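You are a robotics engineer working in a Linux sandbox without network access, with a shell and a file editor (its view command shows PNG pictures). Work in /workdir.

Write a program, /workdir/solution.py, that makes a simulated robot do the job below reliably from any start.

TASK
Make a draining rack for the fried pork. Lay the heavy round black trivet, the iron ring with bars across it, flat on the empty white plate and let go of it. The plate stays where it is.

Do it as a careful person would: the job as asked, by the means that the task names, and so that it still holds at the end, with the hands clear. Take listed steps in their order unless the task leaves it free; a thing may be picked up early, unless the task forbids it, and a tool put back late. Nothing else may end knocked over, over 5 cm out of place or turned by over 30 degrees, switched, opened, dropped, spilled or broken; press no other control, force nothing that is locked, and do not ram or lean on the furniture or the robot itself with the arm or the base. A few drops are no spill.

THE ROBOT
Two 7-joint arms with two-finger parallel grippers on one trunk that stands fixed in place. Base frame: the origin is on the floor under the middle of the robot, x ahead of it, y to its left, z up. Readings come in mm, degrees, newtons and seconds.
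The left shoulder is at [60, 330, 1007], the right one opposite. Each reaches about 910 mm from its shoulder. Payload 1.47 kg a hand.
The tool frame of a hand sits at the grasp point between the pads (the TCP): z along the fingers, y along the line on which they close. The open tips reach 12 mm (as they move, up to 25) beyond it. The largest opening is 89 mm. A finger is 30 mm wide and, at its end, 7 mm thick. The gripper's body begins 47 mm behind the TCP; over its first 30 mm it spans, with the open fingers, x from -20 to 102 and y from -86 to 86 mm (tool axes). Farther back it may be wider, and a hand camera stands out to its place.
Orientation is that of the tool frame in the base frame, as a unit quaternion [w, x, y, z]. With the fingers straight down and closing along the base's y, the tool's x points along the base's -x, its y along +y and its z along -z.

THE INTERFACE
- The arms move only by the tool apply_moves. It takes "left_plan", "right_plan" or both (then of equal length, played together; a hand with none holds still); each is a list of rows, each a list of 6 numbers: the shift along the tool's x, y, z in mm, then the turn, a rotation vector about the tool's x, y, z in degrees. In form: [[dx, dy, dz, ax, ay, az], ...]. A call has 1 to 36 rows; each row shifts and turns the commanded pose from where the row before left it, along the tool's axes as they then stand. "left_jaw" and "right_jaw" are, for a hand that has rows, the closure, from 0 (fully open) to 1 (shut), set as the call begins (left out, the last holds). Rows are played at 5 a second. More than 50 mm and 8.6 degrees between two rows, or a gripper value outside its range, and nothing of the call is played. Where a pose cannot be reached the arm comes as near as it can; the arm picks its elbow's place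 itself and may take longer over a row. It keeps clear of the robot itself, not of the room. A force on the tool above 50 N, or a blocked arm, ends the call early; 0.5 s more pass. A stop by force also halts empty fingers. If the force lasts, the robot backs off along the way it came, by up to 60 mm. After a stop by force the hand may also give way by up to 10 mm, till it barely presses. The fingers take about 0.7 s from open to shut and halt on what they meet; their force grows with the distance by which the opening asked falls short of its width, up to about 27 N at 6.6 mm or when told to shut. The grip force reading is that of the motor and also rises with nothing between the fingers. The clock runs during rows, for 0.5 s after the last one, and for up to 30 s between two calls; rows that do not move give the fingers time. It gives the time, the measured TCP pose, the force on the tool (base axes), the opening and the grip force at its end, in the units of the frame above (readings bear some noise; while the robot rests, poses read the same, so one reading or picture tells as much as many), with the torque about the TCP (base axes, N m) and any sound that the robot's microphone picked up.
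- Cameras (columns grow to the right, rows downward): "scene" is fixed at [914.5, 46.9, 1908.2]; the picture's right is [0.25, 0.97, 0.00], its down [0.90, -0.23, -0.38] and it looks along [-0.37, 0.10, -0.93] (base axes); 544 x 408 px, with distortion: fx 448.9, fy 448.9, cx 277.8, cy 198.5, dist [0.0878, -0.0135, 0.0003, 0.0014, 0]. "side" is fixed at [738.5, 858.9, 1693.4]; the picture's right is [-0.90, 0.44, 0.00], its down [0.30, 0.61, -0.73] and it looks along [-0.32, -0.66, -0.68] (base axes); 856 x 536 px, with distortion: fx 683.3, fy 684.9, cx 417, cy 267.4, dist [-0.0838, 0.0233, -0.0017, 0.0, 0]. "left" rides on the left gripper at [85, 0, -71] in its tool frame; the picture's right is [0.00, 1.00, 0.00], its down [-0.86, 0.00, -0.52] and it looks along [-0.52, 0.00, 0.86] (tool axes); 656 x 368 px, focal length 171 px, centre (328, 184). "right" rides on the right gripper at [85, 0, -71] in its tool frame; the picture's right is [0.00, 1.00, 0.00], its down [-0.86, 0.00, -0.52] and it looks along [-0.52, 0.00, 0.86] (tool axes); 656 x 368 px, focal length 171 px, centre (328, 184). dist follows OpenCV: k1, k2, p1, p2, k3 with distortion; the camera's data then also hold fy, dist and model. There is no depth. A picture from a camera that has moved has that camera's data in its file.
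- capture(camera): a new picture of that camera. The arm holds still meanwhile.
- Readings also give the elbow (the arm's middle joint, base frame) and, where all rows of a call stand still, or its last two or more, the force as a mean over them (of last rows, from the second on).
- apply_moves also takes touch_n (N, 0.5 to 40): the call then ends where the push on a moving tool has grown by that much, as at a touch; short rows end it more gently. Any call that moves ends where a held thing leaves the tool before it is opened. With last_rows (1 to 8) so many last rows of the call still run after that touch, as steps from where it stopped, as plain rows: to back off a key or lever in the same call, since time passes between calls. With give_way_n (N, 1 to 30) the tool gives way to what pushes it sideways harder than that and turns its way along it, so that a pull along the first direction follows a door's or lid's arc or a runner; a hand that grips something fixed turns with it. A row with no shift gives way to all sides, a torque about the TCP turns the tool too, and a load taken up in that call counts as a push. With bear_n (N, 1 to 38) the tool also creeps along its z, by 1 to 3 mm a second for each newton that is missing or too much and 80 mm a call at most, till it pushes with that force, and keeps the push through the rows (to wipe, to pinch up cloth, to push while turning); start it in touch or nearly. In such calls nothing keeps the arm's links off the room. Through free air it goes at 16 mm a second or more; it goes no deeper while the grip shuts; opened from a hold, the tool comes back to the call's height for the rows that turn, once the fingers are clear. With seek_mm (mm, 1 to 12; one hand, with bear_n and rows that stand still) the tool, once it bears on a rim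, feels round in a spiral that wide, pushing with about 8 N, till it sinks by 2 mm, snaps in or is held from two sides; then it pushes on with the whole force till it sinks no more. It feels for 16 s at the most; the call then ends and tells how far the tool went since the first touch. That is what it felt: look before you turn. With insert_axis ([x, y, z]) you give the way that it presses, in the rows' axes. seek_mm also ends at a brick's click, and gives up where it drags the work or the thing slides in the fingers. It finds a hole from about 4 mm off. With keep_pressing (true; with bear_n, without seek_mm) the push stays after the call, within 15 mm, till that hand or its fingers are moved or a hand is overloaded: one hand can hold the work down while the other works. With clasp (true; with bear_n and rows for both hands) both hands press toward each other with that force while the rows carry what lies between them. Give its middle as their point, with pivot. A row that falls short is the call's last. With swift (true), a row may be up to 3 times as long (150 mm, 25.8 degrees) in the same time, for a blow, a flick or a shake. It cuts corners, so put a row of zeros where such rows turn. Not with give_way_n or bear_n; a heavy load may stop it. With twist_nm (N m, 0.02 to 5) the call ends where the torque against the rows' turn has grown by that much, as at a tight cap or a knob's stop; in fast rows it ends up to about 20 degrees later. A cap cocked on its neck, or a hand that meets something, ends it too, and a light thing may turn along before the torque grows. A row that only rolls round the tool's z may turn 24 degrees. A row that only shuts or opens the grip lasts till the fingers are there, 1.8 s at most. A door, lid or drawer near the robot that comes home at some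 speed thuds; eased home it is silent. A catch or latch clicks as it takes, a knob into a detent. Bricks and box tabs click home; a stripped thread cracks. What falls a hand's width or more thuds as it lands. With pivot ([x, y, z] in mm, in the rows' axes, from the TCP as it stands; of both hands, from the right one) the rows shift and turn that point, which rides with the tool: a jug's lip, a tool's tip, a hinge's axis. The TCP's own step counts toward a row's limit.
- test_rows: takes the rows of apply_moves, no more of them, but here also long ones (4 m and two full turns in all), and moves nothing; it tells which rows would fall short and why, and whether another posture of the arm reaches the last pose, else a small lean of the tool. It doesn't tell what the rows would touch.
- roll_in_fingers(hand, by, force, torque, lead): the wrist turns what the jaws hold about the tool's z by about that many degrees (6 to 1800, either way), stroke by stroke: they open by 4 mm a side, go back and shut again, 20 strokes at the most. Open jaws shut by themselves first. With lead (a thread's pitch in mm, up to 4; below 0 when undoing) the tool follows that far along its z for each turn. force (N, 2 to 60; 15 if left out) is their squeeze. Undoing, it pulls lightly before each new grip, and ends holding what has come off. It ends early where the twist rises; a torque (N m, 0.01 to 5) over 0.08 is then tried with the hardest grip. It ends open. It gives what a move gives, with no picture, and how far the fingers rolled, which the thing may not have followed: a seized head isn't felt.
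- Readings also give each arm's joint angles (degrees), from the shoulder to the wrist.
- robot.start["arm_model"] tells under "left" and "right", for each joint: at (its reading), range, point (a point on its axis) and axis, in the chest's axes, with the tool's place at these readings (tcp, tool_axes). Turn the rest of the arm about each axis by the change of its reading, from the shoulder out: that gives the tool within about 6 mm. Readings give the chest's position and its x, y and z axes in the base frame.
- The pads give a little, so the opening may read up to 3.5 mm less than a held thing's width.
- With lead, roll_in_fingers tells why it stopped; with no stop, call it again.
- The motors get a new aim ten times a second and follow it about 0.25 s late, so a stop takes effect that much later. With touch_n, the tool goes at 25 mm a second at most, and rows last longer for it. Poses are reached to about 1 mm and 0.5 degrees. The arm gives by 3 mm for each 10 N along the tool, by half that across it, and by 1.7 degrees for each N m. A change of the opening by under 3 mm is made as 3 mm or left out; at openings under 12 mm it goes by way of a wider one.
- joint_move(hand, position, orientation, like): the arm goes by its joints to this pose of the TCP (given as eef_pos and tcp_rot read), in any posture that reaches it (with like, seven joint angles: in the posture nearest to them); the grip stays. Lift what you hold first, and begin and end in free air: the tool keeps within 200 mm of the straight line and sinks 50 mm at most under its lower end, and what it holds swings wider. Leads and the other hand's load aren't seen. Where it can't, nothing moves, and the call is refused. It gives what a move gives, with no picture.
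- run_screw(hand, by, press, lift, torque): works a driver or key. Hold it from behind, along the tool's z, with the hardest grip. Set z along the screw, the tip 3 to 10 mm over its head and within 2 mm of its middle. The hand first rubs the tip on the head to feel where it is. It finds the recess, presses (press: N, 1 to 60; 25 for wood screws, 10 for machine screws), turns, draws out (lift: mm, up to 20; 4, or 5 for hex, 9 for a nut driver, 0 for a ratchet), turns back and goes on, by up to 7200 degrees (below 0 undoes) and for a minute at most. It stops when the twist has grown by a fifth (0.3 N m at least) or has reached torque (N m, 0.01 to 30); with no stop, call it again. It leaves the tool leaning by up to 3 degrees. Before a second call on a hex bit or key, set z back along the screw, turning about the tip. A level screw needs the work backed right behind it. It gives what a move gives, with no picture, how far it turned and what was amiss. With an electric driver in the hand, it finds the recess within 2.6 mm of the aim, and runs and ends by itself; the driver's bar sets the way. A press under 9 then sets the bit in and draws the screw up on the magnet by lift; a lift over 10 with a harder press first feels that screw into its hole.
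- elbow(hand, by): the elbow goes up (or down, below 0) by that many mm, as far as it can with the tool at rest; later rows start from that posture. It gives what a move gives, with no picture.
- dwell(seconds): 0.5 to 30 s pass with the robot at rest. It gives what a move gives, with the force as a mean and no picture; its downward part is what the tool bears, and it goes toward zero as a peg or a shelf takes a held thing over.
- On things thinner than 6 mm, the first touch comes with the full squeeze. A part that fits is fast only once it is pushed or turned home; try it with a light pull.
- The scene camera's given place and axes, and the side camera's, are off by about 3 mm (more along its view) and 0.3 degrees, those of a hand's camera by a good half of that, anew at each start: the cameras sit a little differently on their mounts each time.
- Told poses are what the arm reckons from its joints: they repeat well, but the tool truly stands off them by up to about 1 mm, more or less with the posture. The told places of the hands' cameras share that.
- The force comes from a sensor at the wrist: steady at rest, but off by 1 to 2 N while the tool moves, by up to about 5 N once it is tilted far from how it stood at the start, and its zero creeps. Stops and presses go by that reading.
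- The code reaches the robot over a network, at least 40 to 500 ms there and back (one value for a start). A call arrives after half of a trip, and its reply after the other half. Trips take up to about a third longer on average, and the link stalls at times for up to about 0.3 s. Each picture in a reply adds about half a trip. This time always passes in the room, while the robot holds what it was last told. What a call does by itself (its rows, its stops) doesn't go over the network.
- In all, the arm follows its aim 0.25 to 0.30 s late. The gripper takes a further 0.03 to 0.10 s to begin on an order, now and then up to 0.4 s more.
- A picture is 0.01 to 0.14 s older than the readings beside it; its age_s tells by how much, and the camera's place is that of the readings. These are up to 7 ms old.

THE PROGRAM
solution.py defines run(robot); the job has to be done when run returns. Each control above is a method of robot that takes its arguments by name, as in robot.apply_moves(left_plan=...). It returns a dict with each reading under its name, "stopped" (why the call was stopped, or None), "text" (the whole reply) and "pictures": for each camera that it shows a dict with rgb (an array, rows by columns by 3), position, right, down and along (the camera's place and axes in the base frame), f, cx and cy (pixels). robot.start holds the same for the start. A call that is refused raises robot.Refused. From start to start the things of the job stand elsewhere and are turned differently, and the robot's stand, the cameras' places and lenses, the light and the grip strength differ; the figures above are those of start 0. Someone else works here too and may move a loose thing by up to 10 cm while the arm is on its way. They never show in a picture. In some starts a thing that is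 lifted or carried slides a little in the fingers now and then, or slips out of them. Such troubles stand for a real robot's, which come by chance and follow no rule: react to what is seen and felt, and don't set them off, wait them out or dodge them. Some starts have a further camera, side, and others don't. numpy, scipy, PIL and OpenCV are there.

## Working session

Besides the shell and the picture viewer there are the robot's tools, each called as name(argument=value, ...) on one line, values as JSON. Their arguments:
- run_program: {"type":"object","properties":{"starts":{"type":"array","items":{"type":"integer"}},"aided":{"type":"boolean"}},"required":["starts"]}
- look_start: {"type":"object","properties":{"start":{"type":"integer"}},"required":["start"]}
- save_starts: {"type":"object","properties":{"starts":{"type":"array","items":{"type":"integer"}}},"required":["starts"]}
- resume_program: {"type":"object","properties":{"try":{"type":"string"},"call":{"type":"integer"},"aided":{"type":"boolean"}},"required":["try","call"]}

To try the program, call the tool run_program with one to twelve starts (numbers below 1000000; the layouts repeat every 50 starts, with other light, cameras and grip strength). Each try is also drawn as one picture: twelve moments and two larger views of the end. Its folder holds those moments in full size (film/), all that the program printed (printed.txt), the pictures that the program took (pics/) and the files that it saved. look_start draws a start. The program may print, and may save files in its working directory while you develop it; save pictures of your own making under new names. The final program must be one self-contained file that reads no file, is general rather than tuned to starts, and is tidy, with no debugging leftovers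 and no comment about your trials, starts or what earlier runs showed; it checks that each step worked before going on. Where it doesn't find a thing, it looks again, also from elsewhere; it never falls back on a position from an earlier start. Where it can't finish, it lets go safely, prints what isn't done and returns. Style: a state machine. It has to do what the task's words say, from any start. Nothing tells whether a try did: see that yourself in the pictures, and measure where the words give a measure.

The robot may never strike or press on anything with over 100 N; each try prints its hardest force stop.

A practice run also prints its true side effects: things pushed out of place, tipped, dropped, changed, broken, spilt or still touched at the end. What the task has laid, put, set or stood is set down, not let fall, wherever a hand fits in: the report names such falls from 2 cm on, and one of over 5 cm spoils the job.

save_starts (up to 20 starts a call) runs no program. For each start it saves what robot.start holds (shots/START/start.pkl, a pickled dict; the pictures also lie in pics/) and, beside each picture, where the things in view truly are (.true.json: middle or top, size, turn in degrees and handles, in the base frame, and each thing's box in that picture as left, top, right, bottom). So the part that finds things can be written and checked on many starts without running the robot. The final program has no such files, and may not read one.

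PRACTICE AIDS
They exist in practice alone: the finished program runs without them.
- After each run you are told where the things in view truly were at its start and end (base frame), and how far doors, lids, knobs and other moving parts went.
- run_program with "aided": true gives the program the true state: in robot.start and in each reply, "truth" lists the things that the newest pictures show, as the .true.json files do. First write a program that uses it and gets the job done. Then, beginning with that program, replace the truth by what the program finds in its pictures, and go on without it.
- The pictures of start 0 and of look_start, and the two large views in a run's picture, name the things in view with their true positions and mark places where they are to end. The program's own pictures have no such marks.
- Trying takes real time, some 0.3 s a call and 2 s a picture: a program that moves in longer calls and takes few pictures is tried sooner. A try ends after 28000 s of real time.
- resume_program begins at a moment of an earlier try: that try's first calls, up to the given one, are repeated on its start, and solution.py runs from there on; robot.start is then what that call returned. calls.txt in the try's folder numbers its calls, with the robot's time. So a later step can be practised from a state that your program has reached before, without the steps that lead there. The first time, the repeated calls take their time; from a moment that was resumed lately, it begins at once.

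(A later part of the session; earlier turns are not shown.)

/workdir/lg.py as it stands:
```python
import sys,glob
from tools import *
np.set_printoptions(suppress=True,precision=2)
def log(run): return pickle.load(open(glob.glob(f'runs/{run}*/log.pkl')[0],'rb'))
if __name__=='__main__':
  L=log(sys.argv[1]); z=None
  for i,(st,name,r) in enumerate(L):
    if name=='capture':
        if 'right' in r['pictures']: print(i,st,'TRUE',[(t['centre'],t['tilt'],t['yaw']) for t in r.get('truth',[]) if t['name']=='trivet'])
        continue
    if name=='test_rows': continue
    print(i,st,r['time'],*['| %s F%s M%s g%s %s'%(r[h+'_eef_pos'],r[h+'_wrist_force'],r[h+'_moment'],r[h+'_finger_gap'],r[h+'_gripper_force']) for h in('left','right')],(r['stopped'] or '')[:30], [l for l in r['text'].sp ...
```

run_program(starts=[19,69], aided=true)

```text
start 19: the program ran to its end; ended at 644 s after 360 calls; force stops 0; side effects: none; picture: runs/019_start19/film.png
truly, at the start (base frame, mm): trivet middle [657.0, 71.0, 859.0], turned -133.0 degrees; side plate middle [689.0, -245.0, 860.0], turned 73.0 degrees
truly, at the end (base frame, mm): trivet middle [656.0, 74.0, 859.0], turned -135.0 degrees; side plate middle [689.0, -245.0, 860.0], turned 73.0 degrees; dial middle [800.0, 250.0, 898.0], turned to 0.0 degrees (shut 0.0, open 355.0); kitchen timer middle [800.0, 250.0, 867.0], turned -90.0 degrees; induction plate heat dial middle [904.0, -320.0, 887.0], turned to 210.0 degrees (shut 210.0, open 0.0); butt end of the stout knotweed shoot middle [1069.0, 175.0, 878.0], turned 96.0 degrees; thin knotweed offcut middle [993.0, 319.0, 873.0], turned 81.0 degrees; knotweed stub middle [1010.0, 277.0, 872.0], turned 98.0 degrees; butt end of the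 slender knotweed shoot middle [1089.0, 177.0, 878.0], turned 95.0 degrees; knotweed piece middle [1007.0, 314.0, 876.0], turned 74.0 degrees
truly, parts that move: dial turns from 0 (shut) to 355 (open) degrees: 0 at the start, 0 to 0 on the way, 0 at the end; induction plate heat dial turns from 210 (shut) to 0 (open) degrees: 210 at the start, 210 to 210 on the way, 210 at the end; top larder cabinet drawer slides from 0 (shut) to 495 (open) mm: 0 at the start, 0 to 0 on the way, 0 at the end; right pan cupboard door turns from 0 (shut) to 108 (open) degrees: 0 at the start, 0 to 0 on the way, 0 at the end
((45, 5), (30, 10)) 55:desc | 57:-2 s5.3>5.2 t1 z905 | 59:-6 s5.3>4.7 t1 z904 | 61:-8 s5.6>4.8 t1 z905 | 63:+6 s5.3>5.3 t0 z903 | 65:+6 s5.3>5.4 t0 z904 | 67:+5 s5.3>5.2 t0 z903 | 69:+4 s5.4>5.0 t0 z904 | 71:-0 s5.5>5.6 t0 z903 | 73:-3 s5.5>5.3 t0 z904
((50, 15), (25, 30)) 55:+1 s4.6>4.5 t0 z904 | 57:-5 s4.6>4.2 t1 z904 | 59:-8 s4.1>4.3 t2 z904 | 61:-7 s3.9>4.2 t1 z903 | 63:+5 s4.3>3.8 t1 z904 | 65:+6 s4.1>4.2 t1 z903 | 67:+6 s4.5>4.5 t0 z904 | 69:+3 s4.8>4.3 t0 z903 | 71:-2 s5.0>4.6 t0 z903 | 73:-1 s4.8>4.1 t0 z904

start 69: the program ran to its end; ended at 693 s after 373 calls; force stops 0; side effects: none; picture: runs/019_start69/film.png
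truly, at the start (base frame, mm): trivet middle [657.0, 71.0, 859.0], turned -133.0 degrees; side plate middle [689.0, -245.0, 860.0], turned 73.0 degrees
truly, at the end (base frame, mm): trivet middle [656.0, 72.0, 859.0], turned -132.0 degrees; side plate middle [689.0, -245.0, 860.0], turned 73.0 degrees; dial middle [800.0, 250.0, 898.0], turned to 0.0 degrees (shut 0.0, open 355.0); kitchen timer middle [800.0, 250.0, 867.0], turned -90.0 degrees; induction plate heat dial middle [904.0, -320.0, 887.0], turned to 210.0 degrees (shut 210.0, open 0.0); butt end of the stout knotweed shoot middle [1069.0, 175.0, 878.0], turned 96.0 degrees; knotweed stub middle [1010.0, 277.0, 872.0], turned 98.0 degrees; butt end of the slender knotweed shoot middle [1089.0, 177.0, 878.0], turned 95.0 degrees; thin knotweed offcut middle [993.0, 319.0, 873.0], turned 81.0 degrees
truly, parts that move: dial turns from 0 (shut) to 355 (open) degrees: 0 at the start, 0 to 0 on the way, 0 at the end; induction plate heat dial turns from 210 (shut) to 0 (open) degrees: 210 at the start, 210 to 210 on the way, 210 at the end; right pan cupboard door turns from 0 (shut) to 108 (open) degrees: 0 at the start, 0 to 0 on the way, 0 at the end; top larder cabinet drawer slides from 0 (shut) to 495 (open) mm: 0 at the start, 0 to 0 on the way, 0 at the end
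((45, 5), (30, 10)) 55:-1 s5.9>6.0 t0 z904 | 57:-4 s5.9>5.5 t1 z904 | 59:-5 s5.8>5.3 t0 z903 | 61:-7 s5.8>5.8 t0 z903 | 63:-2 s5.4>5.5 t0 z904 | 65:+8 s5.8>5.5 t0 z903 | 67:+6 s5.8>5.7 t0 z903 | 69:+3 s5.8>5.9 t0 z903 | 71:+0 s5.6>5.5 t0 z903 | 73:-1 s5.3>5.7 t0 z903
((50, 15), (25, 30)) 55:-1 s4.5>4.4 t0 z903 | 57:-4 s4.5>4.5 t1 z903 | 59:-4 s4.7>4.4 t2 z903 | 61:-1 s4.8>4.3 t1 z903 | 63:+7 s4.7>3.9 t1 z903 | 65:+5 s4.6>4.4 t2 z903 | 67:+5 s4.2>4.2 t0 z903 | 69:+0 s4.0>4.2 t0 z903 | 71:-1 s4.6>4.0 t0 z903 | 73:-3 s4.2>4.0 t0 z902
```

```bash
cd /workdir && wc -l main.py && sed -n 1,420p main.py
```

```text
756 main.py
"""Lay the trivet flat on the white plate.

The trivet is too wide for one gripper, so both hands cradle it: each leans outward and presses
its lower finger under the ring like a ramp, between two of the feet.
Lengths are in mm, forces in N, angles in degrees.
"""
from collections import namedtuple

import cv2
import numpy as np
from scipy.spatial.transform import Rotation

SIDE = {"left": 1, "right": -1}
HANDS = tuple(SIDE)
AHEAD, LEFT, UP = np.eye(3)

# A round edge: the radius and height of its centre line, the radius of its rounding, and
# whether the thing is darker (1) or brighter (-1) than what lies round it.
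Rim = namedtuple("Rim", "radius height rounding polarity")
TRIVET = Rim(86.0, 14.0, 4.0, 1)
PLATE = Rim(97.5, 18.3, 1.7, -1)
TRIVET_RADIUS, PLATE_RADIUS = 90.0, 100.0
BAR_PITCH, FOOT_BEARING = 20.3, 22.5
TIMER_RADIUS, TIMER_HEIGHT = 32.0, 63.0
COUNTER_HEIGHT, SEAT_HEIGHT = 850.0, 16.0


def unit(v):
    return v / np.linalg.norm(v, axis=-1, keepdims=True)


def turn(yaw):
    return Rotation.from_rotvec(np.multiply.outer(yaw, UP), degrees=True).as_matrix()


def apart(a, b):
    """The level distance between places."""
    return np.linalg.norm(a[..., :2] - b[..., :2], axis=-1)


def level(place, height=0.0):
    """The pose of a round thing that lies level at a height over the counter.

    A pose is the point under the thing's middle, then its slopes along x and y."""
    return np.array([place[0], place[1], COUNTER_HEIGHT + height, 0, 0])


def tilt(pose):
    return np.degrees(np.arctan(np.hypot(*pose[3:])))


# ---------------------------------------------------------------- seeing

class View:
    """One picture with its camera."""

    def __init__(self, name, picture):
        self.picture = picture
        self.place = np.array(picture["position"], float)
        self.axes = np.array([picture[k] for k in ("right", "down", "along")], float)
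        self.brightness = np.log(picture["rgb"].astype("f4").mean(2) + 15)
        self.error = 2.0 if name in HANDS else 6.0

    def project(self, points):
        """Pixel columns and rows of the points, and which of them are in the picture."""
        pic = self.picture
        local = (points - self.place) @ self.axes.T
        depth = np.maximum(local[..., 2], 1e-3)
        x, y = local[..., 0] / depth, local[..., 1] / depth
        seen = depth > 20
        if pic.get("dist") is not None:
            k1, k2, p1, p2, k3 = pic["dist"]
            r2 = np.minimum(x * x + y * y, 9)
            gain = 1 + r2 * (k1 + r2 * (k2 + r2 * k3))
            seen &= gain > 0.6
            x, y = (x * gain + 2 * p1 * x * y + p2 * (r2 + 2 * x * x),
                    y * gain + p1 * (r2 + 2 * y * y) + 2 * p2 * x * y)
        u, v = pic["cx"] - 0.5 + pic["f"] * x, pic["cy"] - 0.5 + pic.get("fy", pic["f"]) * y
        rows, columns = self.brightness.shape
        seen &= (u > 1) & (v > 1) & (u < columns - 2) & (v < rows - 2)
        return np.where(seen, u, 0).astype("f4"), np.where(seen, v, 0).astype("f4"), seen

    def sample(self, image, points):
        u, v, seen = self.project(points)
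        return cv2.remap(image, u, v, cv2.INTER_LINEAR), seen


def mesh(*ranges):
    return np.stack(np.meshgrid(*ranges, indexing="ij"), -1)


CELL = 3.0
GRID = mesh(np.arange(380, 1080, CELL), np.arange(-750, 750, CELL), [COUNTER_HEIGHT])[:, :, 0]
KERNEL_X, KERNEL_Y = np.mgrid[-40:41, -40:41] * CELL
KERNEL_R = np.hypot(KERNEL_X, KERNEL_Y) + 1e-6


def correlate(image, kernel):
    return cv2.filter2D(image.astype("f4"), -1, kernel.astype("f4"),
                        borderType=cv2.BORDER_CONSTANT)


def ring_map(view, rim, height):
    """For each place of the grid, how much of the rim's outline the view shows round it."""
    flat, seen = view.sample(view.brightness, GRID + UP * (height + rim.height))
    gx, gy = np.gradient(cv2.GaussianBlur(flat, (0, 0), 1.0))
    weight = cv2.erode(seen.astype("u1"), np.ones((7, 7), "u1")) / (np.hypot(gx, gy) + 0.02)
    ring = np.exp(-0.5 * ((KERNEL_R - rim.radius - 1.2 * rim.rounding) / 2) ** 2)
    ring /= ring.sum() * KERNEL_R
    score = correlate(gx * weight, ring * KERNEL_X) + correlate(gy * weight, ring * KERNEL_Y)
    return np.maximum(rim.polarity * score, 0)


def find_timer(views):
    """The foot of the kitchen timer, known by its round red top, or None."""
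    inside, around = KERNEL_R < 28, (KERNEL_R > 40) & (KERNEL_R < 58)
    score = 0
    for view in views:
        flat, seen = view.sample(view.picture["rgb"], GRID + UP * (TIMER_HEIGHT - 7))
        r, g, b = flat.astype("f4").transpose(2, 0, 1)
        red = np.clip((r - g - 1.5 * np.abs(g - b)) / (r + 20) / 0.3, 0, 1) * seen
        score += np.maximum(correlate(red, inside / inside.sum() - around / around.sum()), 0)
    if score.max() < 0.85:
        return None
    return GRID[np.unravel_index(score.argmax(), score.shape)]


# A leeway tells how far each of a pose's five numbers may lie from what is expected.
POSE_STEP = np.array([3, 3, 4, 0.05, 0.05])
RESTING = np.array([15, 15, 2, 0.005, 0.005])
LOOSE = np.array([15, 15, 13, 0.26, 0.26])
BEARINGS = np.linspace(0, 2 * np.pi, 120, endpoint=False)
OUTWARD = np.stack([np.cos(BEARINGS), np.sin(BEARINGS), 0 * BEARINGS], 1)
OFFSETS = np.arange(-40, 40.1, 0.5)


def rim_edges(view, rim, pose, cover):
    """At each bearing: the edge strength at each offset from the rim's expected outline, how that
    offset changes with the pose, its scatter, and whether it is in sight past a trivet at cover."""
    normal = unit(np.append(-pose[3:], 1))
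    outward = unit(OUTWARD - np.outer(OUTWARD @ normal, normal))
    line = pose[:3] + UP * rim.height + rim.radius * outward
    across = unit(np.cross(line - view.place, np.cross(normal, outward)))
    points = line[:, None] + (rim.rounding + OFFSETS[:, None]) * across[:, None]
    profile, seen = view.sample(view.brightness, points)
    if cover is not None:
        sight = points - view.place
        share = (cover[2] + TRIVET.height - view.place[2]) / sight[..., 2]
        seen &= apart(view.place + share[..., None] * sight, cover) > TRIVET_RADIUS + 4
    seen = cv2.erode(seen.astype("u1"), np.ones((1, 7), "u1"))
    pixel = np.maximum((line - view.place) @ view.axes[2], 20) / view.picture["f"]
    slope = np.gradient(cv2.GaussianBlur(profile, (7, 1), 1.3), OFFSETS, axis=1) * pixel[:, None]
    model = np.column_stack([across, across[:, 2:] * rim.radius * outward[:, :2]])
    edges = np.maximum(rim.polarity * slope, 0) * seen
    return edges, model, np.hypot(0.7 * pixel, 0.8), seen[:, len(OFFSETS) // 2]


def vote_pose(views, rim, pose, leeway, cover):
    """Of the poses within leeway, the one whose outline runs along the most edges."""
    counts = (leeway / POSE_STEP).astype(int)
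    trials = mesh(*[np.arange(-n, n + 1) for n in counts]).reshape(-1, 5) * POSE_STEP
    votes = -np.square(trials / leeway).sum(1)
    for view in views:
        edges, model, *_ = rim_edges(view, rim, pose, cover)
        support = cv2.dilate(edges / (edges + 0.12), np.ones((1, 2 * int(view.error) + 1), "u1"))
        support = cv2.GaussianBlur(support, (9, 1), 2)
        for row, change in zip(support[::2], model[::2]):
            votes += np.interp(trials @ change, OFFSETS, row)
    return pose + trials[votes.argmax()]


def measure(views, rim, guess, leeway=RESTING, cover=None):
    """The pose of a rim near guess, or None where the views show too little of it.

    Each camera's own small displacement is fitted along with the pose."""
    expected = np.concatenate([guess, np.zeros(3 * len(views))])
    doubt = np.concatenate([0.7 * leeway, np.repeat([view.error for view in views], 3)])
    fit = expected.copy()
    fit[:5] = vote_pose(views, rim, expected[:5], leeway, cover)
    for slack in (0.5, 0.3, 0.1, 0, 0):
        normal, pull, shown = np.diag(doubt ** -2), (expected - fit) / doubt ** 2, 0
        for index, view in enumerate(views):
            own = np.eye(5, len(fit))
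            own[:3, 5 + 3 * index:8 + 3 * index] = np.eye(3)
            edges, model, scatter, seen = rim_edges(view, rim, own @ fit, cover)
            window = scatter + slack * view.error
            best = (edges * np.exp(-0.5 * (OFFSETS / (2 * window[:, None])) ** 2)).argmax(1)
            miss, strength = OFFSETS[best], edges[np.arange(len(best)), best]
            found = (strength > 0.03) * np.exp(-0.5 * (miss / (1.5 * window)) ** 2)
            weighted = (model @ own).T * found / (8 * scatter ** 2)
            normal, pull = normal + weighted @ model @ own, pull + weighted @ miss
            shown += found.mean() * (found.mean() > 0.6 * seen.mean())
        fit += np.linalg.solve(normal, pull)
    return fit[:5] if shown > 0.45 else None


def find_rim(views, rim, heights, leeway=RESTING, cover=None):
    """The pose of a round thing that stands anywhere at one of the heights, or None."""
    score = np.array([sum(ring_map(view, rim, height) ** 2 for view in views) for height in heights])
    if score.max() < 0.5:
        return None
    index, *cell = np.unravel_index(score.argmax(), score.shape)
    return measure(views, rim, level(GRID[tuple(cell)], heights[index]), leeway, cover)


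def find_bars(views, pose):
    """The heading of the bars of a trivet at pose, or None where no bars show."""
    patch = mesh(np.arange(-70, 71, 2.5), np.arange(-70, 71, 2.5))
    window = np.clip(1 - (np.linalg.norm(patch, axis=-1) / 72) ** 4, 0, 1)
    points = pose[:3] + np.dstack([patch, TRIVET.height + 2 + patch @ pose[3:]])
    headings = np.arange(180.0)
    waves = np.exp(2j * np.pi * patch.reshape(-1, 2) @ turn(headings)[:, :2, 1].T / BAR_PITCH)
    score = 0
    for view in views:
        flat, seen = view.sample(view.brightness, points)
        weight = window * seen / window.sum()
        contrast = flat - (flat * weight).sum() / (weight.sum() + 1e-9)
        score += np.abs((contrast * weight).ravel() @ waves)
    return headings[score.argmax()] if score.max() > 5 * np.median(score) else None


# ---------------------------------------------------------------- planning

STAND_OFF = 12.0
HOVER_HEIGHT = 120.0
LOW_CARRY, HIGH_CARRY = 46.0, 90.0


class Stance:
    """How one hand meets a trivet that stands at the origin.

    The hand leans away from the ring by lean, and its fingers point ahead by rake. The upper
    finger stays clear of the ring, so that the jaws don't pinch it."""

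    TIP_THICKNESS, HALF_WIDTH = 7.0, 15.0
    EDGE_RADIUS, EDGE_HEIGHT = 89.5, 11.3
    FLOOR_GAP, TOP_GAP = 1.0, 12.0
    FRICTION, LOAD = 0.45, 2.6

    def __init__(self, hand, lean, rake):
        self.hand, self.lean, self.rake = hand, lean, rake
        sin, cos = np.sin(np.radians(lean)), np.cos(np.radians(lean))
        rake_sin, rake_cos = np.sin(np.radians(rake)), np.cos(np.radians(rake))
        self.inward = -SIDE[hand] * LEFT
        pad_normal, down_pad = self.inward * cos + UP * sin, self.inward * sin - UP * cos
        x, z = AHEAD * rake_cos - down_pad * rake_sin, down_pad * rake_cos + AHEAD * rake_sin
        self.axes = np.stack([x, np.cross(z, x), z], 1)

        tip_height = self.FLOOR_GAP + self.TIP_THICKNESS * sin
        self.gap = (TRIVET.height + TRIVET.rounding + self.TOP_GAP - tip_height) / sin
        tip = 25 - 13 * (self.gap / 89) ** 2
        contact = UP * self.EDGE_HEIGHT - self.inward * self.EDGE_RADIUS
        undercut = (self.EDGE_HEIGHT - tip_height) / cos
        # A raked finger is set ahead, so that the ring lies on its pad and not on its slanted end.
        behind = np.clip(undercut * rake_cos / (rake_sin + 1e-6) - 12, 1, self.HALF_WIDTH * rake_cos)
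        corner = contact + undercut * down_pad - behind * AHEAD
        self.tcp = corner + self.HALF_WIDTH * x - tip * z + pad_normal * self.gap / 2
        self.outline = self.hand_outline(tip)

        # Above this squeeze the ring would climb the finger.
        climbing = self.LOAD / np.tan(np.radians(lean) - np.arctan(self.FRICTION))
        self.squeeze = min(8.0, 0.9 * climbing)
        self.cost = (rake / 10) ** 2 + ((lean - 36) / 12) ** 2 + max(6 - self.squeeze, 0) ** 3

    def hand_outline(self, tip):
        """Points on the fingers, knuckles, body and camera, in the tool's frame."""
        half = self.gap / 2
        slices = [((-15, 15), half + 7, tip), ((-15, 15), half + 7, tip - 9),
                  ((-15, 15), half + 13, tip - 18), ((-16, 16), half + 20, -15),
                  ((-20, 20), half + 42, -47), ((-38, 38), 55, -85), ((-45, 45), 45, -150),
                  ((65, 102), 25, -47), ((65, 102), 25, -80)]
        return np.array([(x, y, z) for (x0, x1), width, z in slices
                         for x in (x0, (x0 + x1) / 2, x1) for y in (-width, 0, width)], float)

    def pose(self, trivet, yaw, out=0.0):
        """The tool's place and axes, drawn out from the ring by out, for one yaw or many."""
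        inward = turn(yaw) @ self.inward
        rise = -TRIVET.radius * inward[..., :2] @ trivet[3:]
        place = trivet[:3] + turn(yaw) @ self.tcp - out * inward + np.multiply.outer(rise, UP)
        return place, turn(yaw) @ self.axes

    def points(self, trivet, yaw, outs=(0.0,)):
        poses = [self.pose(trivet, yaw, out) for out in outs]
        return np.concatenate([place[..., None, :] + self.outline @ axes.swapaxes(-1, -2)
                               for place, axes in poses], -2)


def shoulder(hand):
    return np.array([60.0, 330.0 * SIDE[hand], 1007.0])


def spare_reach(hand, place, axes):
    """How much farther the arm could stretch, from the lengths of its links."""
    to_shoulder = shoulder(hand) - (place - 246.8 * axes[..., 2])
    along = (to_shoulder * axes[..., 2]).sum(-1)
    across = np.linalg.norm(np.cross(to_shoulder, axes[..., 2]), axis=-1)
    return 649.0 - np.hypot(along, across - 76.0)


def timer_clearance(points, timer):
    if timer is None:
        return np.inf
    return np.maximum(apart(points, timer) - TIMER_RADIUS,
                      points[..., 2] - COUNTER_HEIGHT - TIMER_HEIGHT).min(-1)


def plate_clearance(points, plate):
    radius = apart(points, plate)
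    surface = COUNTER_HEIGHT + np.interp(radius, [60, PLATE_RADIUS], [6, SEAT_HEIGHT])
    return np.maximum(radius - PLATE_RADIUS, points[..., 2] - surface).min(-1)


def back_clearance(points, trivet):
    """The least distance from the back of the counter, where the hob and the board stand."""
    return np.maximum(trivet[0] + 145 - points[..., 0], points[..., 2] - trivet[2] - 60).min(-1)


def shortfall(value, wanted, least):
    """A cost that is 0 down to wanted, grows below it and forbids values under least."""
    return np.where(value < least, np.inf, 6 * (np.maximum(wanted - value, 0) / (wanted - least)) ** 2)


STANCES = {hand: [Stance(hand, lean, rake) for lean in range(25, 56, 5) for rake in range(0, 41, 5)]
           for hand in HANDS}
YAWS = np.arange(-48, 49, 4)
Hold = namedtuple("Hold", "stances pick_yaw place_yaw cost")


def stance_costs(hand, trivet, timer, plate=None):
    """For each stance and yaw, how hard it is for the hand to get at a trivet at this pose."""
    costs = []
    for stance in STANCES[hand]:
        points = stance.points(trivet, YAWS, (0, STAND_OFF + 4))
        reach = spare_reach(hand, *stance.pose(level(trivet, LOW_CARRY), YAWS, -stance.squeeze))
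        cost = (shortfall(reach, 22, 4) + shortfall(timer_clearance(points, timer), 18, 6)
                + shortfall(back_clearance(points, trivet), 10, 0))
        if plate is not None:
            cost = cost + shortfall(plate_clearance(points, plate), 8, 1)
        costs.append(cost + stance.cost / 2)
    return np.array(costs)


def place_costs(plate, timer):
    return {hand: stance_costs(hand, level(plate, SEAT_HEIGHT), timer) for hand in HANDS}


def foot_costs(bars):
    """For each yaw, the cost of the fingers coming near the trivet's feet."""
    return shortfall(np.abs((YAWS - bars - FOOT_BEARING + 45) % 90 - 45), 27, 17)


def plan_hold(trivet, plate, timer, yaw_costs, placing):
    """The best stances and headings for taking the trivet and setting it down, or None."""
    total = yaw_costs[:, None] + ((YAWS[:, None] - YAWS) / 30.0) ** 2
    choice = {}
    for hand in HANDS:
        cost = stance_costs(hand, trivet, timer, plate)[:, :, None] + placing[hand][:, None, :]
        choice[hand] = cost.argmin(0)
        total = total + cost.min(0)
    i, j = np.unravel_index(total.argmin(), total.shape)
    if total[i, j] == np.inf:
        return None
    return Hold({h: STANCES[h][choice[h][i, j]] for h in HANDS}, YAWS[i], YAWS[j], total[i, j])


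def has_room(trivet, goal, plate, timer):
    """Whether the trivet can slide to goal and stay on the counter, touching nothing."""
    way = np.linspace(trivet, goal, 12)
    berths = [(plate, PLATE_RADIUS + 15), (timer, TIMER_RADIUS + 15)]
    front, back = sorted([trivet[0], plate[0]])
    return front - 20 < goal[0] < back + 20 and all(
        apart(way, thing).min() >= min(TRIVET_RADIUS + berth, apart(way[0], thing))
        for thing, berth in berths if thing is not None)


def plan_slide(trivet, plate, timer, yaw_costs, placing):
    """A one-handed push to where both hands can take the trivet: (hold, distance), or None."""
    options = []
    for hand in HANDS:
        at_start = stance_costs(hand, trivet, timer, plate)
        for index in range(0, len(YAWS), 3):
            for distance in (35, 70, 110):
                goal = level(trivet[:3] + distance * turn(YAWS[index]) @ STANCES[hand][0].inward)
                if at_start[:, index].min() == np.inf or not has_room(trivet, goal, plate, timer):
                    continue
                push = (at_start + stance_costs(hand, goal, timer, plate))[:, index]
                then = plan_hold(goal, plate, timer, yaw_costs, placing)
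                if then is not None and push.min() < np.inf:
                    cost = then.cost + push.min() / 4 + distance / 25
                    stances = {hand: STANCES[hand][push.argmin()]}
                    options.append((Hold(stances, YAWS[index], None, cost), distance))
    return min(options, key=lambda option: option[0].cost, default=None)


def hover_pose(hand, place, axes):
    """The pose, drawn back toward the shoulder until the arm reaches it with ease."""
    back = unit((shoulder(hand) - place) * [1, 1, 0])
    for _ in range(40):
        if spare_reach(hand, place, axes) > 25:
            break
        place = place + 5 * back
    return place, axes


def plan_route(stances, start, start_yaw, goal, goal_yaw, timer):
    """The poses and headings of the carried trivet: low and round the timer, else over it."""
    count = int(max(apart(start, goal) / 12, abs(goal_yaw - start_yaw) / 1.5)) + 2
    straight = np.linspace(level(start, LOW_CARRY), level(goal, LOW_CARRY), count)[1:]
    yaws = np.linspace(start_yaw, goal_yaw, count)[1:]
    if timer is None:
        return list(zip(straight, yaws))
    berth = min(TRIVET_RADIUS + TIMER_RADIUS + 25, apart(start, timer), apart(goal, timer))
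    near = apart(straight, timer) < berth - 0.1
    low = straight.copy()
    low[near, 0] = timer[0] - np.sqrt(berth ** 2 - (straight[near, 1] - timer[1]) ** 2)
    hands = np.vstack([s.points(pose, yaw) for s in stances.values() for pose, yaw in zip(low, yaws)])
    if np.abs(low - straight).max() < 90 and timer_clearance(hands, timer) > 6:
        return list(zip(low, yaws))
    high = [(level(pose, HIGH_CARRY), yaw) for pose, yaw in zip([start, *straight], [start_yaw, *yaws])]
    return high + [(straight[-1], goal_yaw)]
```

```bash
cd /workdir && sed -n 420,1200p main.py
```

```text
    return high + [(straight[-1], goal_yaw)]


# ---------------------------------------------------------------- moving

class Arms:
    """Both arms, moved by poses and shifts in the base frame."""

    POSTURE = [0, 30, 0, 70, 0, 90, 0]

    def __init__(self, robot):
        self.robot = robot
        self.reading = robot.start
        self.aim = {hand: self.pose(hand) for hand in HANDS}
        self.tare()

    def pose(self, hand):
        turned = Rotation.from_quat(np.roll(self.reading[hand + "_tcp_rot"], -1))
        return np.array(self.reading[hand + "_eef_pos"], float), turned.as_matrix()

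    def raw_force(self, hand):
        return np.array(self.reading.get(hand + "_mean force", self.reading[hand + "_wrist_force"]))

    def tare(self):
        self.zero = {hand: self.raw_force(hand) @ self.pose(hand)[1] for hand in HANDS}

    def force(self, hand):
        return self.raw_force(hand) - self.pose(hand)[1] @ self.zero[hand]

    def swing(self, goals):
        """Take the hands by their joints through free air to their goals, each (place, axes).
        A hand that the other blocks goes after it. Tells whether all arrived."""
        waiting = dict(goals)
        for hand in list(goals) * 2:
            if hand not in waiting:
                continue
            place, axes = goals[hand]
            try:
                self.reading = self.robot.joint_move(
                    hand=hand, position=place.tolist(), like=self.POSTURE,
                    orientation=np.roll(Rotation.from_matrix(axes).as_quat(), 1).tolist())
            except self.robot.Refused:
                continue
            self.aim[hand] = self.pose(hand)
            if not self.reading["stopped"] and np.linalg.norm(self.aim[hand][0] - place) < 5:
                self.aim[hand] = waiting.pop(hand)
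        return not waiting

    def follow(self, waypoints, step, **options):
        """Take the hands together through waypoints, each {hand: (place, axes)}, by rows of at
        most step. Tells whether they got through without stopping or falling short."""
        rows = {hand: [] for hand in waypoints[0]}
        for waypoint in waypoints:
            turns = {h: Rotation.from_matrix(self.aim[h][1].T @ waypoint[h][1]).as_rotvec(degrees=True)
                     for h in rows}
            count = int(max(max(np.linalg.norm(waypoint[h][0] - self.aim[h][0]) / step,
                                np.linalg.norm(turns[h]) / 6) for h in rows)) + 1
            for hand in rows:
                place, axes = self.aim[hand]
                for _ in range(count):
                    shift = axes.T @ (waypoint[hand][0] - place) / count
                    rows[hand].append(shift.tolist() + (turns[hand] / count).tolist())
                    axes = axes @ Rotation.from_rotvec(turns[hand] / count, degrees=True).as_matrix()
                self.aim[hand] = waypoint[hand]
        for first in range(0, len(rows[hand]), 34):
            plans = {h + "_plan": rows[h][first:first + 34] + [[0] * 6] * 2 for h in rows}
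            self.reading = self.robot.apply_moves(**plans, **options)
            if self.reading["stopped"] or "out of reach" in self.reading["text"]:
                self.aim.update({h: self.pose(h) for h in rows})
                return False
        return True

    def shift(self, shifts, step, **options):
        goals = {hand: (self.aim[hand][0] + shift, self.aim[hand][1]) for hand, shift in shifts.items()}
        return self.follow([goals], step, **options)

    def set_gaps(self, gaps):
        jaws = {h + "_jaw": float(np.clip(1 - (gap + 0.5) / 88.8, 0, 1)) for h, gap in gaps.items()}
        self.shift({hand: np.zeros(3) for hand in gaps}, 1, **jaws)


# ---------------------------------------------------------------- the job

LOOKOUTS = [(480, 430, 1150), (560, 200, 1200), (400, 300, 1300)]


def lookout(hand, index):
    """A pose high over the counter from which the hand's camera looks down on it."""
    return np.array(LOOKOUTS[index], float) * [1, SIDE[hand], 1], Stance(hand, 25, 35).axes


class Job:
    """The state machine. Each state is a method that returns the next one, or None at the end."""

    MAX_ATTEMPTS = 10

    def __init__(self, robot):
        self.robot = robot
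        self.arms = Arms(robot)
        self.cameras = list(robot.start["pictures"])
        self.trivet = self.bars = self.plate = self.timer = None
        self.hold = self.push = self.yaw = self.goal = None
        self.tried = []
        self.searches = self.tightenings = 0

    def run(self):
        state = self.survey
        while state is not None:
            state = state()

    # Looking.

    def look(self, cameras=None):
        return [View(name, self.robot.capture(camera=name)["pictures"][name])
                for name in cameras or self.cameras]

    def is_on_counter(self):
        return apart(self.trivet, self.plate) > TRIVET_RADIUS + PLATE_RADIUS - 8

    def is_seated(self):
        return (apart(self.trivet, self.plate) < 14 and tilt(self.trivet) < 8
                and abs(self.trivet[2] - COUNTER_HEIGHT - SEAT_HEIGHT) < 10)

    def sight_trivet(self, views, tolerance):
        """Measure the lying trivet anew. Tells whether it is within tolerance of its place."""
        if self.is_on_counter():
            seen = measure(views, TRIVET, level(self.trivet))
        else:
            seen = measure(views, TRIVET, self.trivet, LOOSE)
        if seen is None or apart(seen, self.trivet) > tolerance:
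            return False
        self.trivet = level(seen) if self.is_on_counter() else seen
        return True

    def sight_others(self, views):
        """Note where the plate and the timer stand. Tells whether the plate shows."""
        timer = find_timer(views)
        if timer is not None:
            self.timer = timer
        plate = find_rim(views, PLATE, [0], cover=self.trivet)
        if plate is None and self.plate is not None:
            plate = measure(views, PLATE, self.plate, cover=self.trivet)
        if plate is not None:
            self.plate = level(plate)
        return plate is not None

    # Feeling and moving.

    def inward(self, hand):
        return turn(self.yaw) @ self.hold.stances[hand].inward

    def height(self, hand):
        """How high over the counter the hand is set to hold the trivet."""
        return self.arms.aim[hand][0][2] - self.hold.stances[hand].tcp[2] - COUNTER_HEIGHT

    def squeeze(self):
        return np.mean([-self.arms.force(hand) @ self.inward(hand) for hand in HANDS])

    def load(self, hand):
        return -self.arms.force(hand)[2]

    def is_held(self):
        return sum(map(self.load, HANDS)) > 3.6 and self.squeeze() > 1

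    def poses(self, height, out=0.0):
        """The hands' poses at a height above the trivet, drawn out from its ring by out."""
        poses = {hand: stance.pose(self.trivet, self.yaw, out) for hand, stance in self.hold.stances.items()}
        return {hand: (place + UP * height, axes) for hand, (place, axes) in poses.items()}

    def close_in(self, distance, step=2, **options):
        shifts = {hand: distance * self.inward(hand) for hand in self.hold.stances}
        return self.arms.shift(shifts, step, **options)

    def wanted_squeeze(self):
        return min(stance.squeeze for stance in self.hold.stances.values())

    def keep_hold(self):
        """Tighten a slack hold, a few times at most. Tells whether the trivet is in the hands."""
        if self.is_held() and self.squeeze() < 0.7 * self.wanted_squeeze() and self.tightenings < 3:
            self.tightenings += 1
            self.close_in(1)
        return self.is_held()

    def move_trivet(self, goal, yaw):
        """Carry the trivet to over goal. Tells whether it was felt in the hands all the way."""
        route = plan_route(self.hold.stances, self.trivet, self.yaw, goal, yaw, self.timer)
        for first in range(0, len(route), 9):
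            part = route[first:first + 9]
            waypoints = [{hand: (pose[:3] + turn(heading - self.yaw) @ (place - self.trivet[:3]),
                                 turn(heading - self.yaw) @ axes)
                          for hand, (place, axes) in self.arms.aim.items()} for pose, heading in part]
            self.trivet, self.yaw = part[-1]
            if not (self.arms.follow(waypoints, 15) and self.keep_hold()):
                return False
        return True

    def give_up(self, reason):
        print("Not done: the trivet does not lie flat on the plate, because " + reason)

    # States.

    def survey(self):
        """Find the things. The job is done when the trivet is seen flat in the plate's middle."""
        views = self.look()
        self.trivet = find_rim(views, TRIVET, [0, SEAT_HEIGHT], LOOSE)
        self.bars = None if self.trivet is None else find_bars(views, self.trivet)
        if self.bars is None or not self.sight_others(views) or not self.sight_trivet(views, 12):
            return self.search
        self.searches = 0
        return None if self.is_seated() else self.choose

    def search(self):
        """Take the hands, and so their cameras, to other places for a new look."""
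        if self.searches == len(LOOKOUTS):
            return self.give_up("it or the plate was not found.")
        self.arms.swing({hand: lookout(hand, self.searches) for hand in HANDS})
        self.searches += 1
        return self.survey

    def choose(self):
        """Plan the hold, or a push that first brings the trivet to a better place."""
        if len(self.tried) == self.MAX_ATTEMPTS:
            return self.give_up("every attempt failed.")
        yaw_costs = foot_costs(self.bars) + sum(10 * np.exp(-((YAWS - yaw) / 10) ** 2)
                                                for pose, yaw in self.tried if apart(pose, self.trivet) < 20)
        scene = self.trivet, self.plate, self.timer, yaw_costs, place_costs(self.plate, self.timer)
        self.hold, self.push = plan_hold(*scene), 0
        bar = np.inf if self.hold is None else self.hold.cost - 5
        slide = plan_slide(*scene) if bar > 10 else None
        if slide is not None and slide[0].cost < bar:
            self.hold, self.push = slide
        if self.hold is None:
            return self.give_up("the hands cannot take it there.")
        self.yaw, self.goal = self.hold.pick_yaw, self.plate
        self.tried.append((self.trivet, self.yaw))
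        return self.approach

    def approach(self):
        """Bring the hands over the ring, and see that everything is still where it was."""
        goals = {hand: lookout(hand, 0) for hand in HANDS}
        for hand, pose in self.poses(HOVER_HEIGHT, STAND_OFF).items():
            goals[hand] = hover_pose(hand, *pose)
        if not self.arms.swing(goals):
            return self.search
        self.arms.set_gaps({hand: stance.gap for hand, stance in self.hold.stances.items()})
        views, timer = self.look(), self.timer
        self.sight_others(views)
        if (not self.sight_trivet(views, 12) or apart(self.plate, self.goal) > 15
                or timer is not None and apart(self.timer, timer) > 15):
            return self.survey
        return self.descend

    def descend(self):
        """Lower the fingers beside the ring until they are just over what it stands on."""
        if not self.arms.follow([self.poses(height, STAND_OFF) for height in (36, 10)], 5, touch_n=3):
            return self.back_off
        self.arms.tare()
        for hand, (expected, _) in self.poses(0).items():
            self.arms.shift({hand: -16 * UP}, 2.5, touch_n=2)
            excess = self.arms.aim[hand][0][2] - expected[2]
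            self.arms.shift({hand: max(1, -2 - excess) * UP}, 3)
            if excess > 4:
                return self.back_off
        before = self.trivet
        if not self.sight_trivet(self.look(HANDS), 7):
            return self.back_off
        self.arms.shift({hand: (self.trivet - before)[:3] * [1, 1, 0] for hand in self.hold.stances}, 3)
        return self.slide if self.push else self.clasp

    def slide(self):
        self.close_in(STAND_OFF + self.push, 4, touch_n=10)
        self.close_in(-STAND_OFF)
        return self.back_off

    def clasp(self):
        """Close in on the ring until the squeeze is there."""
        self.tightenings = 0
        self.close_in(STAND_OFF)
        for _ in range(8):
            missing = self.wanted_squeeze() - self.squeeze()
            if missing < 0.6:
                return self.lift
            self.close_in(min(missing, 3))
        return self.release

    def lift(self):
        carried = level(self.trivet, LOW_CARRY)
        rises = {hand: stance.pose(carried, self.yaw)[0] - stance.pose(self.trivet, self.yaw)[0]
                 for hand, stance in self.hold.stances.items()}
        self.trivet = carried
        for share in (0.3, 0.7):
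            if not (self.arms.shift({hand: share * rises[hand] for hand in HANDS}, 4) and self.keep_hold()):
                return self.set_down
        return self.carry

    def carry(self):
        """Look how the trivet lies in the hands and take it to over the plate's middle."""
        views = self.look()
        held = measure(views, TRIVET, self.trivet, LOOSE)
        if held is None or tilt(held) > 14:
            return self.put_back
        self.trivet = level(held, LOW_CARRY)
        self.sight_others(views)
        if apart(self.plate, self.goal) > 15:
            return self.put_back
        far = apart(self.trivet, self.plate) > 20
        return self.carry if self.move_trivet(self.plate, self.hold.place_yaw) and far else self.set_down

    def put_back(self):
        if self.is_held():
            self.move_trivet(*self.tried[-1])
        return self.set_down

    def set_down(self):
        """Lower each hand until it bears no more weight."""
        if self.is_held():
            self.arms.shift({h: min(SEAT_HEIGHT + 9 - self.height(h), 0) * UP for h in HANDS}, 3)
        while loaded := [hand for hand in HANDS if self.load(hand) > 0.3 and self.height(hand) > -5]:
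            self.arms.shift({hand: -1.5 * UP for hand in loaded}, 2)
        return self.release

    def release(self):
        """Draw the fingers out from under the ring, rising no faster than the plate's rim."""
        self.close_in(-max(self.squeeze(), 0), 1.5)
        self.arms.shift({hand: 18 * (0.2 * UP - self.inward(hand)) for hand in HANDS}, 2)
        return self.back_off

    def back_off(self):
        """Take the hands up into free air."""
        rises = {hand: max(HOVER_HEIGHT - self.height(hand), 0) for hand in self.hold.stances}
        self.arms.follow([{hand: hover_pose(hand, self.arms.aim[hand][0] + UP * rise, self.arms.aim[hand][1])
                           for hand, rise in rises.items()}], 20)
        return self.survey


def run(robot):
    Job(robot).run()
```

```bash
cd /workdir && cat mk.sh dbg.py lf.py; ls
```

```text
#!/bin/bash
# mk.sh VERBOSE [extra]
ST="('survey','search','choose','approach','descend','clasp','lift','carry','set_down','release','back_off','slide','put_back')"
(cat main.py; [ -n "$2" ] && cat $2; sed "s/__VERBOSE__/$1/; s/__STATES__/$ST/" dbg.py) > solution.py
python3 -c "import solution"


# ======== practice wrapper
import pickle, sys
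VERBOSE = __VERBOSE__
class _Spy:
    def __init__(s, robot):
        s.r = robot; s.start = robot.start; s.Refused = robot.Refused; s.log = [('start', 'start', robot.start)]; s.state = ''; s.job = None; s.n = 0; s.last = ''
    def truth(s, r):
        return ' '.join('%s%s t%s y%s' % (t['name'][:1], [int(x) for x in t['centre']], t.get('tilt'), t.get('yaw')) for t in r.get('truth', []) if t['name'] in ('trivet', 'side plate'))
    def __getattr__(s, name):
        f = getattr(s.r, name)
        def g(**k):
            s.n += 1
            try: r = f(**k)
            except s.r.Refused as e:
                print('   #%d REFUSED' % s.n, name, str(e)[:200]); raise
            s.log.append((s.state, name, r))
            if name == 'capture':
                if k['camera'] == 'right': s.last = s.truth(r)
            elif name != 'test_rows' and (VERBOSE > 1 or (r['stopped'] and 'as much as was asked' not in r['stopped']) or 'short' in r['text']):
                o = ''
                for h in HANDS:
                    F = np.array(r[h + '_wrist_force']) - s.job.arms.pose(h)[1] @ s.job.arms.zero[h]
                    d = np.array(r[h + '_eef_pos']) - s.job.arms.aim[h][0]
                    o += ' | z%.1f d%s F%s g%.1f/%.0f' % (r[h + '_eef_pos'][2], d.round(1), F.round(1), r[h + '_finger_gap'], r[h + '_gripper_force'])
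                print('   #%d' % s.n, name[:5], o, (r['stopped'] or '')[:60], 'SHORT ' + r['text'][r['text'].find('short') - 40:][:90].replace('\n', ' ') if 'short' in r['text'] else '')
                if VERBOSE > 2 and s.state in ('clasp', 'lift', 'carry', 'set_down', 'release'): print('      TRUE', s.truth(s.r.capture(camera='right')))
            return r
        return g
def _p(p): return '-' if p is None else '(%.0f %.0f %.0f t%.0f)' % (*p[:3], tilt(p))
def run(robot):
    np.set_printoptions(suppress=True, precision=1)
    spy = _Spy(robot); job = spy.job = Job(spy); line = []
    def wrap(name):
        f = getattr(job, name)
        def g():
            spy.state = name; n0 = spy.n; spy.last = ''
            nxt = f()
            o = ''
            if name == 'survey': o = '%s %s b%s' % (_p(job.trivet), _p(job.plate), job.bars)
            if name == 'choose' and job.hold: o = '%s %s>%s c%.0f push%s' % ([(x.lean, x.rake) for x in job.hold.stances.values()], job.hold.pick_yaw, job.hold.place_yaw, job.hold.cost, job.push)
            if name == 'descend': o = ' '.join('%.1f' % job.height(h) for h in job.hold.stances)
            if name in ('clasp', 'lift', 'carry'): o = 'sq%.1f L%.1f/%.1f' % (job.squeeze(), job.load('left'), job.load('right'))
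            if name == 'set_down': o = ' '.join('%.1f' % job.height(h) for h in HANDS)
            if VERBOSE: print('%s #%d t%.0f' % (name, n0, job.arms.reading['time']), o, 'TRUE ' + spy.last if spy.last else '')
            elif name in ('approach', 'descend', 'clasp', 'lift', 'set_down', 'release', 'back_off'): line.append(name[:2])
            else: line.append('%s %s%s' % (name, o, ' TRUE' + spy.last.split(' s[')[0] if spy.last and name == 'carry' else ''))
            return nxt
        setattr(job, name, g)
    for name in __STATES__:
        if hasattr(job, name): wrap(name)
    try: job.run()
    finally:
        if line: print('; '.join(line), 't%.0f' % job.arms.reading['time'])
        pickle.dump(spy.log, open('log.pkl', 'wb'))
from lg import *
from scipy.spatial.transform import Rotation as R
L=log(sys.argv[1]); a,b=int(sys.argv[2]),int(sys.argv[3])
def ax(r,h): return R.from_quat(np.roll(r[h+'_tcp_rot'],-1)).as_matrix()
prev=None;last=None
for i,(st,name,r) in enumerate(L):
    if name=='capture':
        if 'right' in r['pictures'] and a<=i<=b: print(i,st,'TRUE',[(t['centre'],t['tilt'],t['yaw']) for t in r.get('truth',[]) if t['name']=='trivet'])
        continue
    if st=='clasp' and prev!='clasp': Z={h:np.array(last.get(h+'_mean force',last[h+'_wrist_force']))@ax(last,h) for h in('left','right')}; P={h:np.array(last[h+'_eef_pos']) for h in('left','right')}; W=np.linalg.norm((P['left']-P['right'])[:2]); print('zero',[ax(last,h)@Z[h] for h in Z])
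    prev=st; last=r
    if a<=i<=b and st in('clasp','lift','carry','set_down','release','put_back'):
        o='w%.1f'%(np.linalg.norm((np.array(r['left_eef_pos'])-r['right_eef_pos'])[:2])-W)
        for h in('left','right'):
            F=np.array(r.get(h+'_mean force',r[h+'_wrist_force']))-ax(r,h)@Z[h]
            o+=' | dz%.1f F%s g%.1f/%.0f'%(r[h+'_eef_pos'][2]-P[h][2],F.round(1),r[h+'_finger_gap'],r[h+'_gripper_force'])
        print(i,st[:5],'%.0f'%r['time'],o,(r['stopped'] or '')[:30])
a.png
dbg.py
lay.pkl
lf.py
lg.py
lib0.py
main.py
main_v1.py
mk.sh
pics
reach0.py
reach1.py
runs
sheet1.png
sheet2.png
shots
solution.py
start0
t_log.py
t_null.py
t_plan.py
t_px.py
t_vis.py
tools.py
tr.png
vis0.py
vis1.py
x1.py
x2.py
x3.py
x4.py
x5.py
```

```bash
cd /workdir && cp main.py main_v2.py && ./mk.sh 0 && echo ok
```

```text
ok
```

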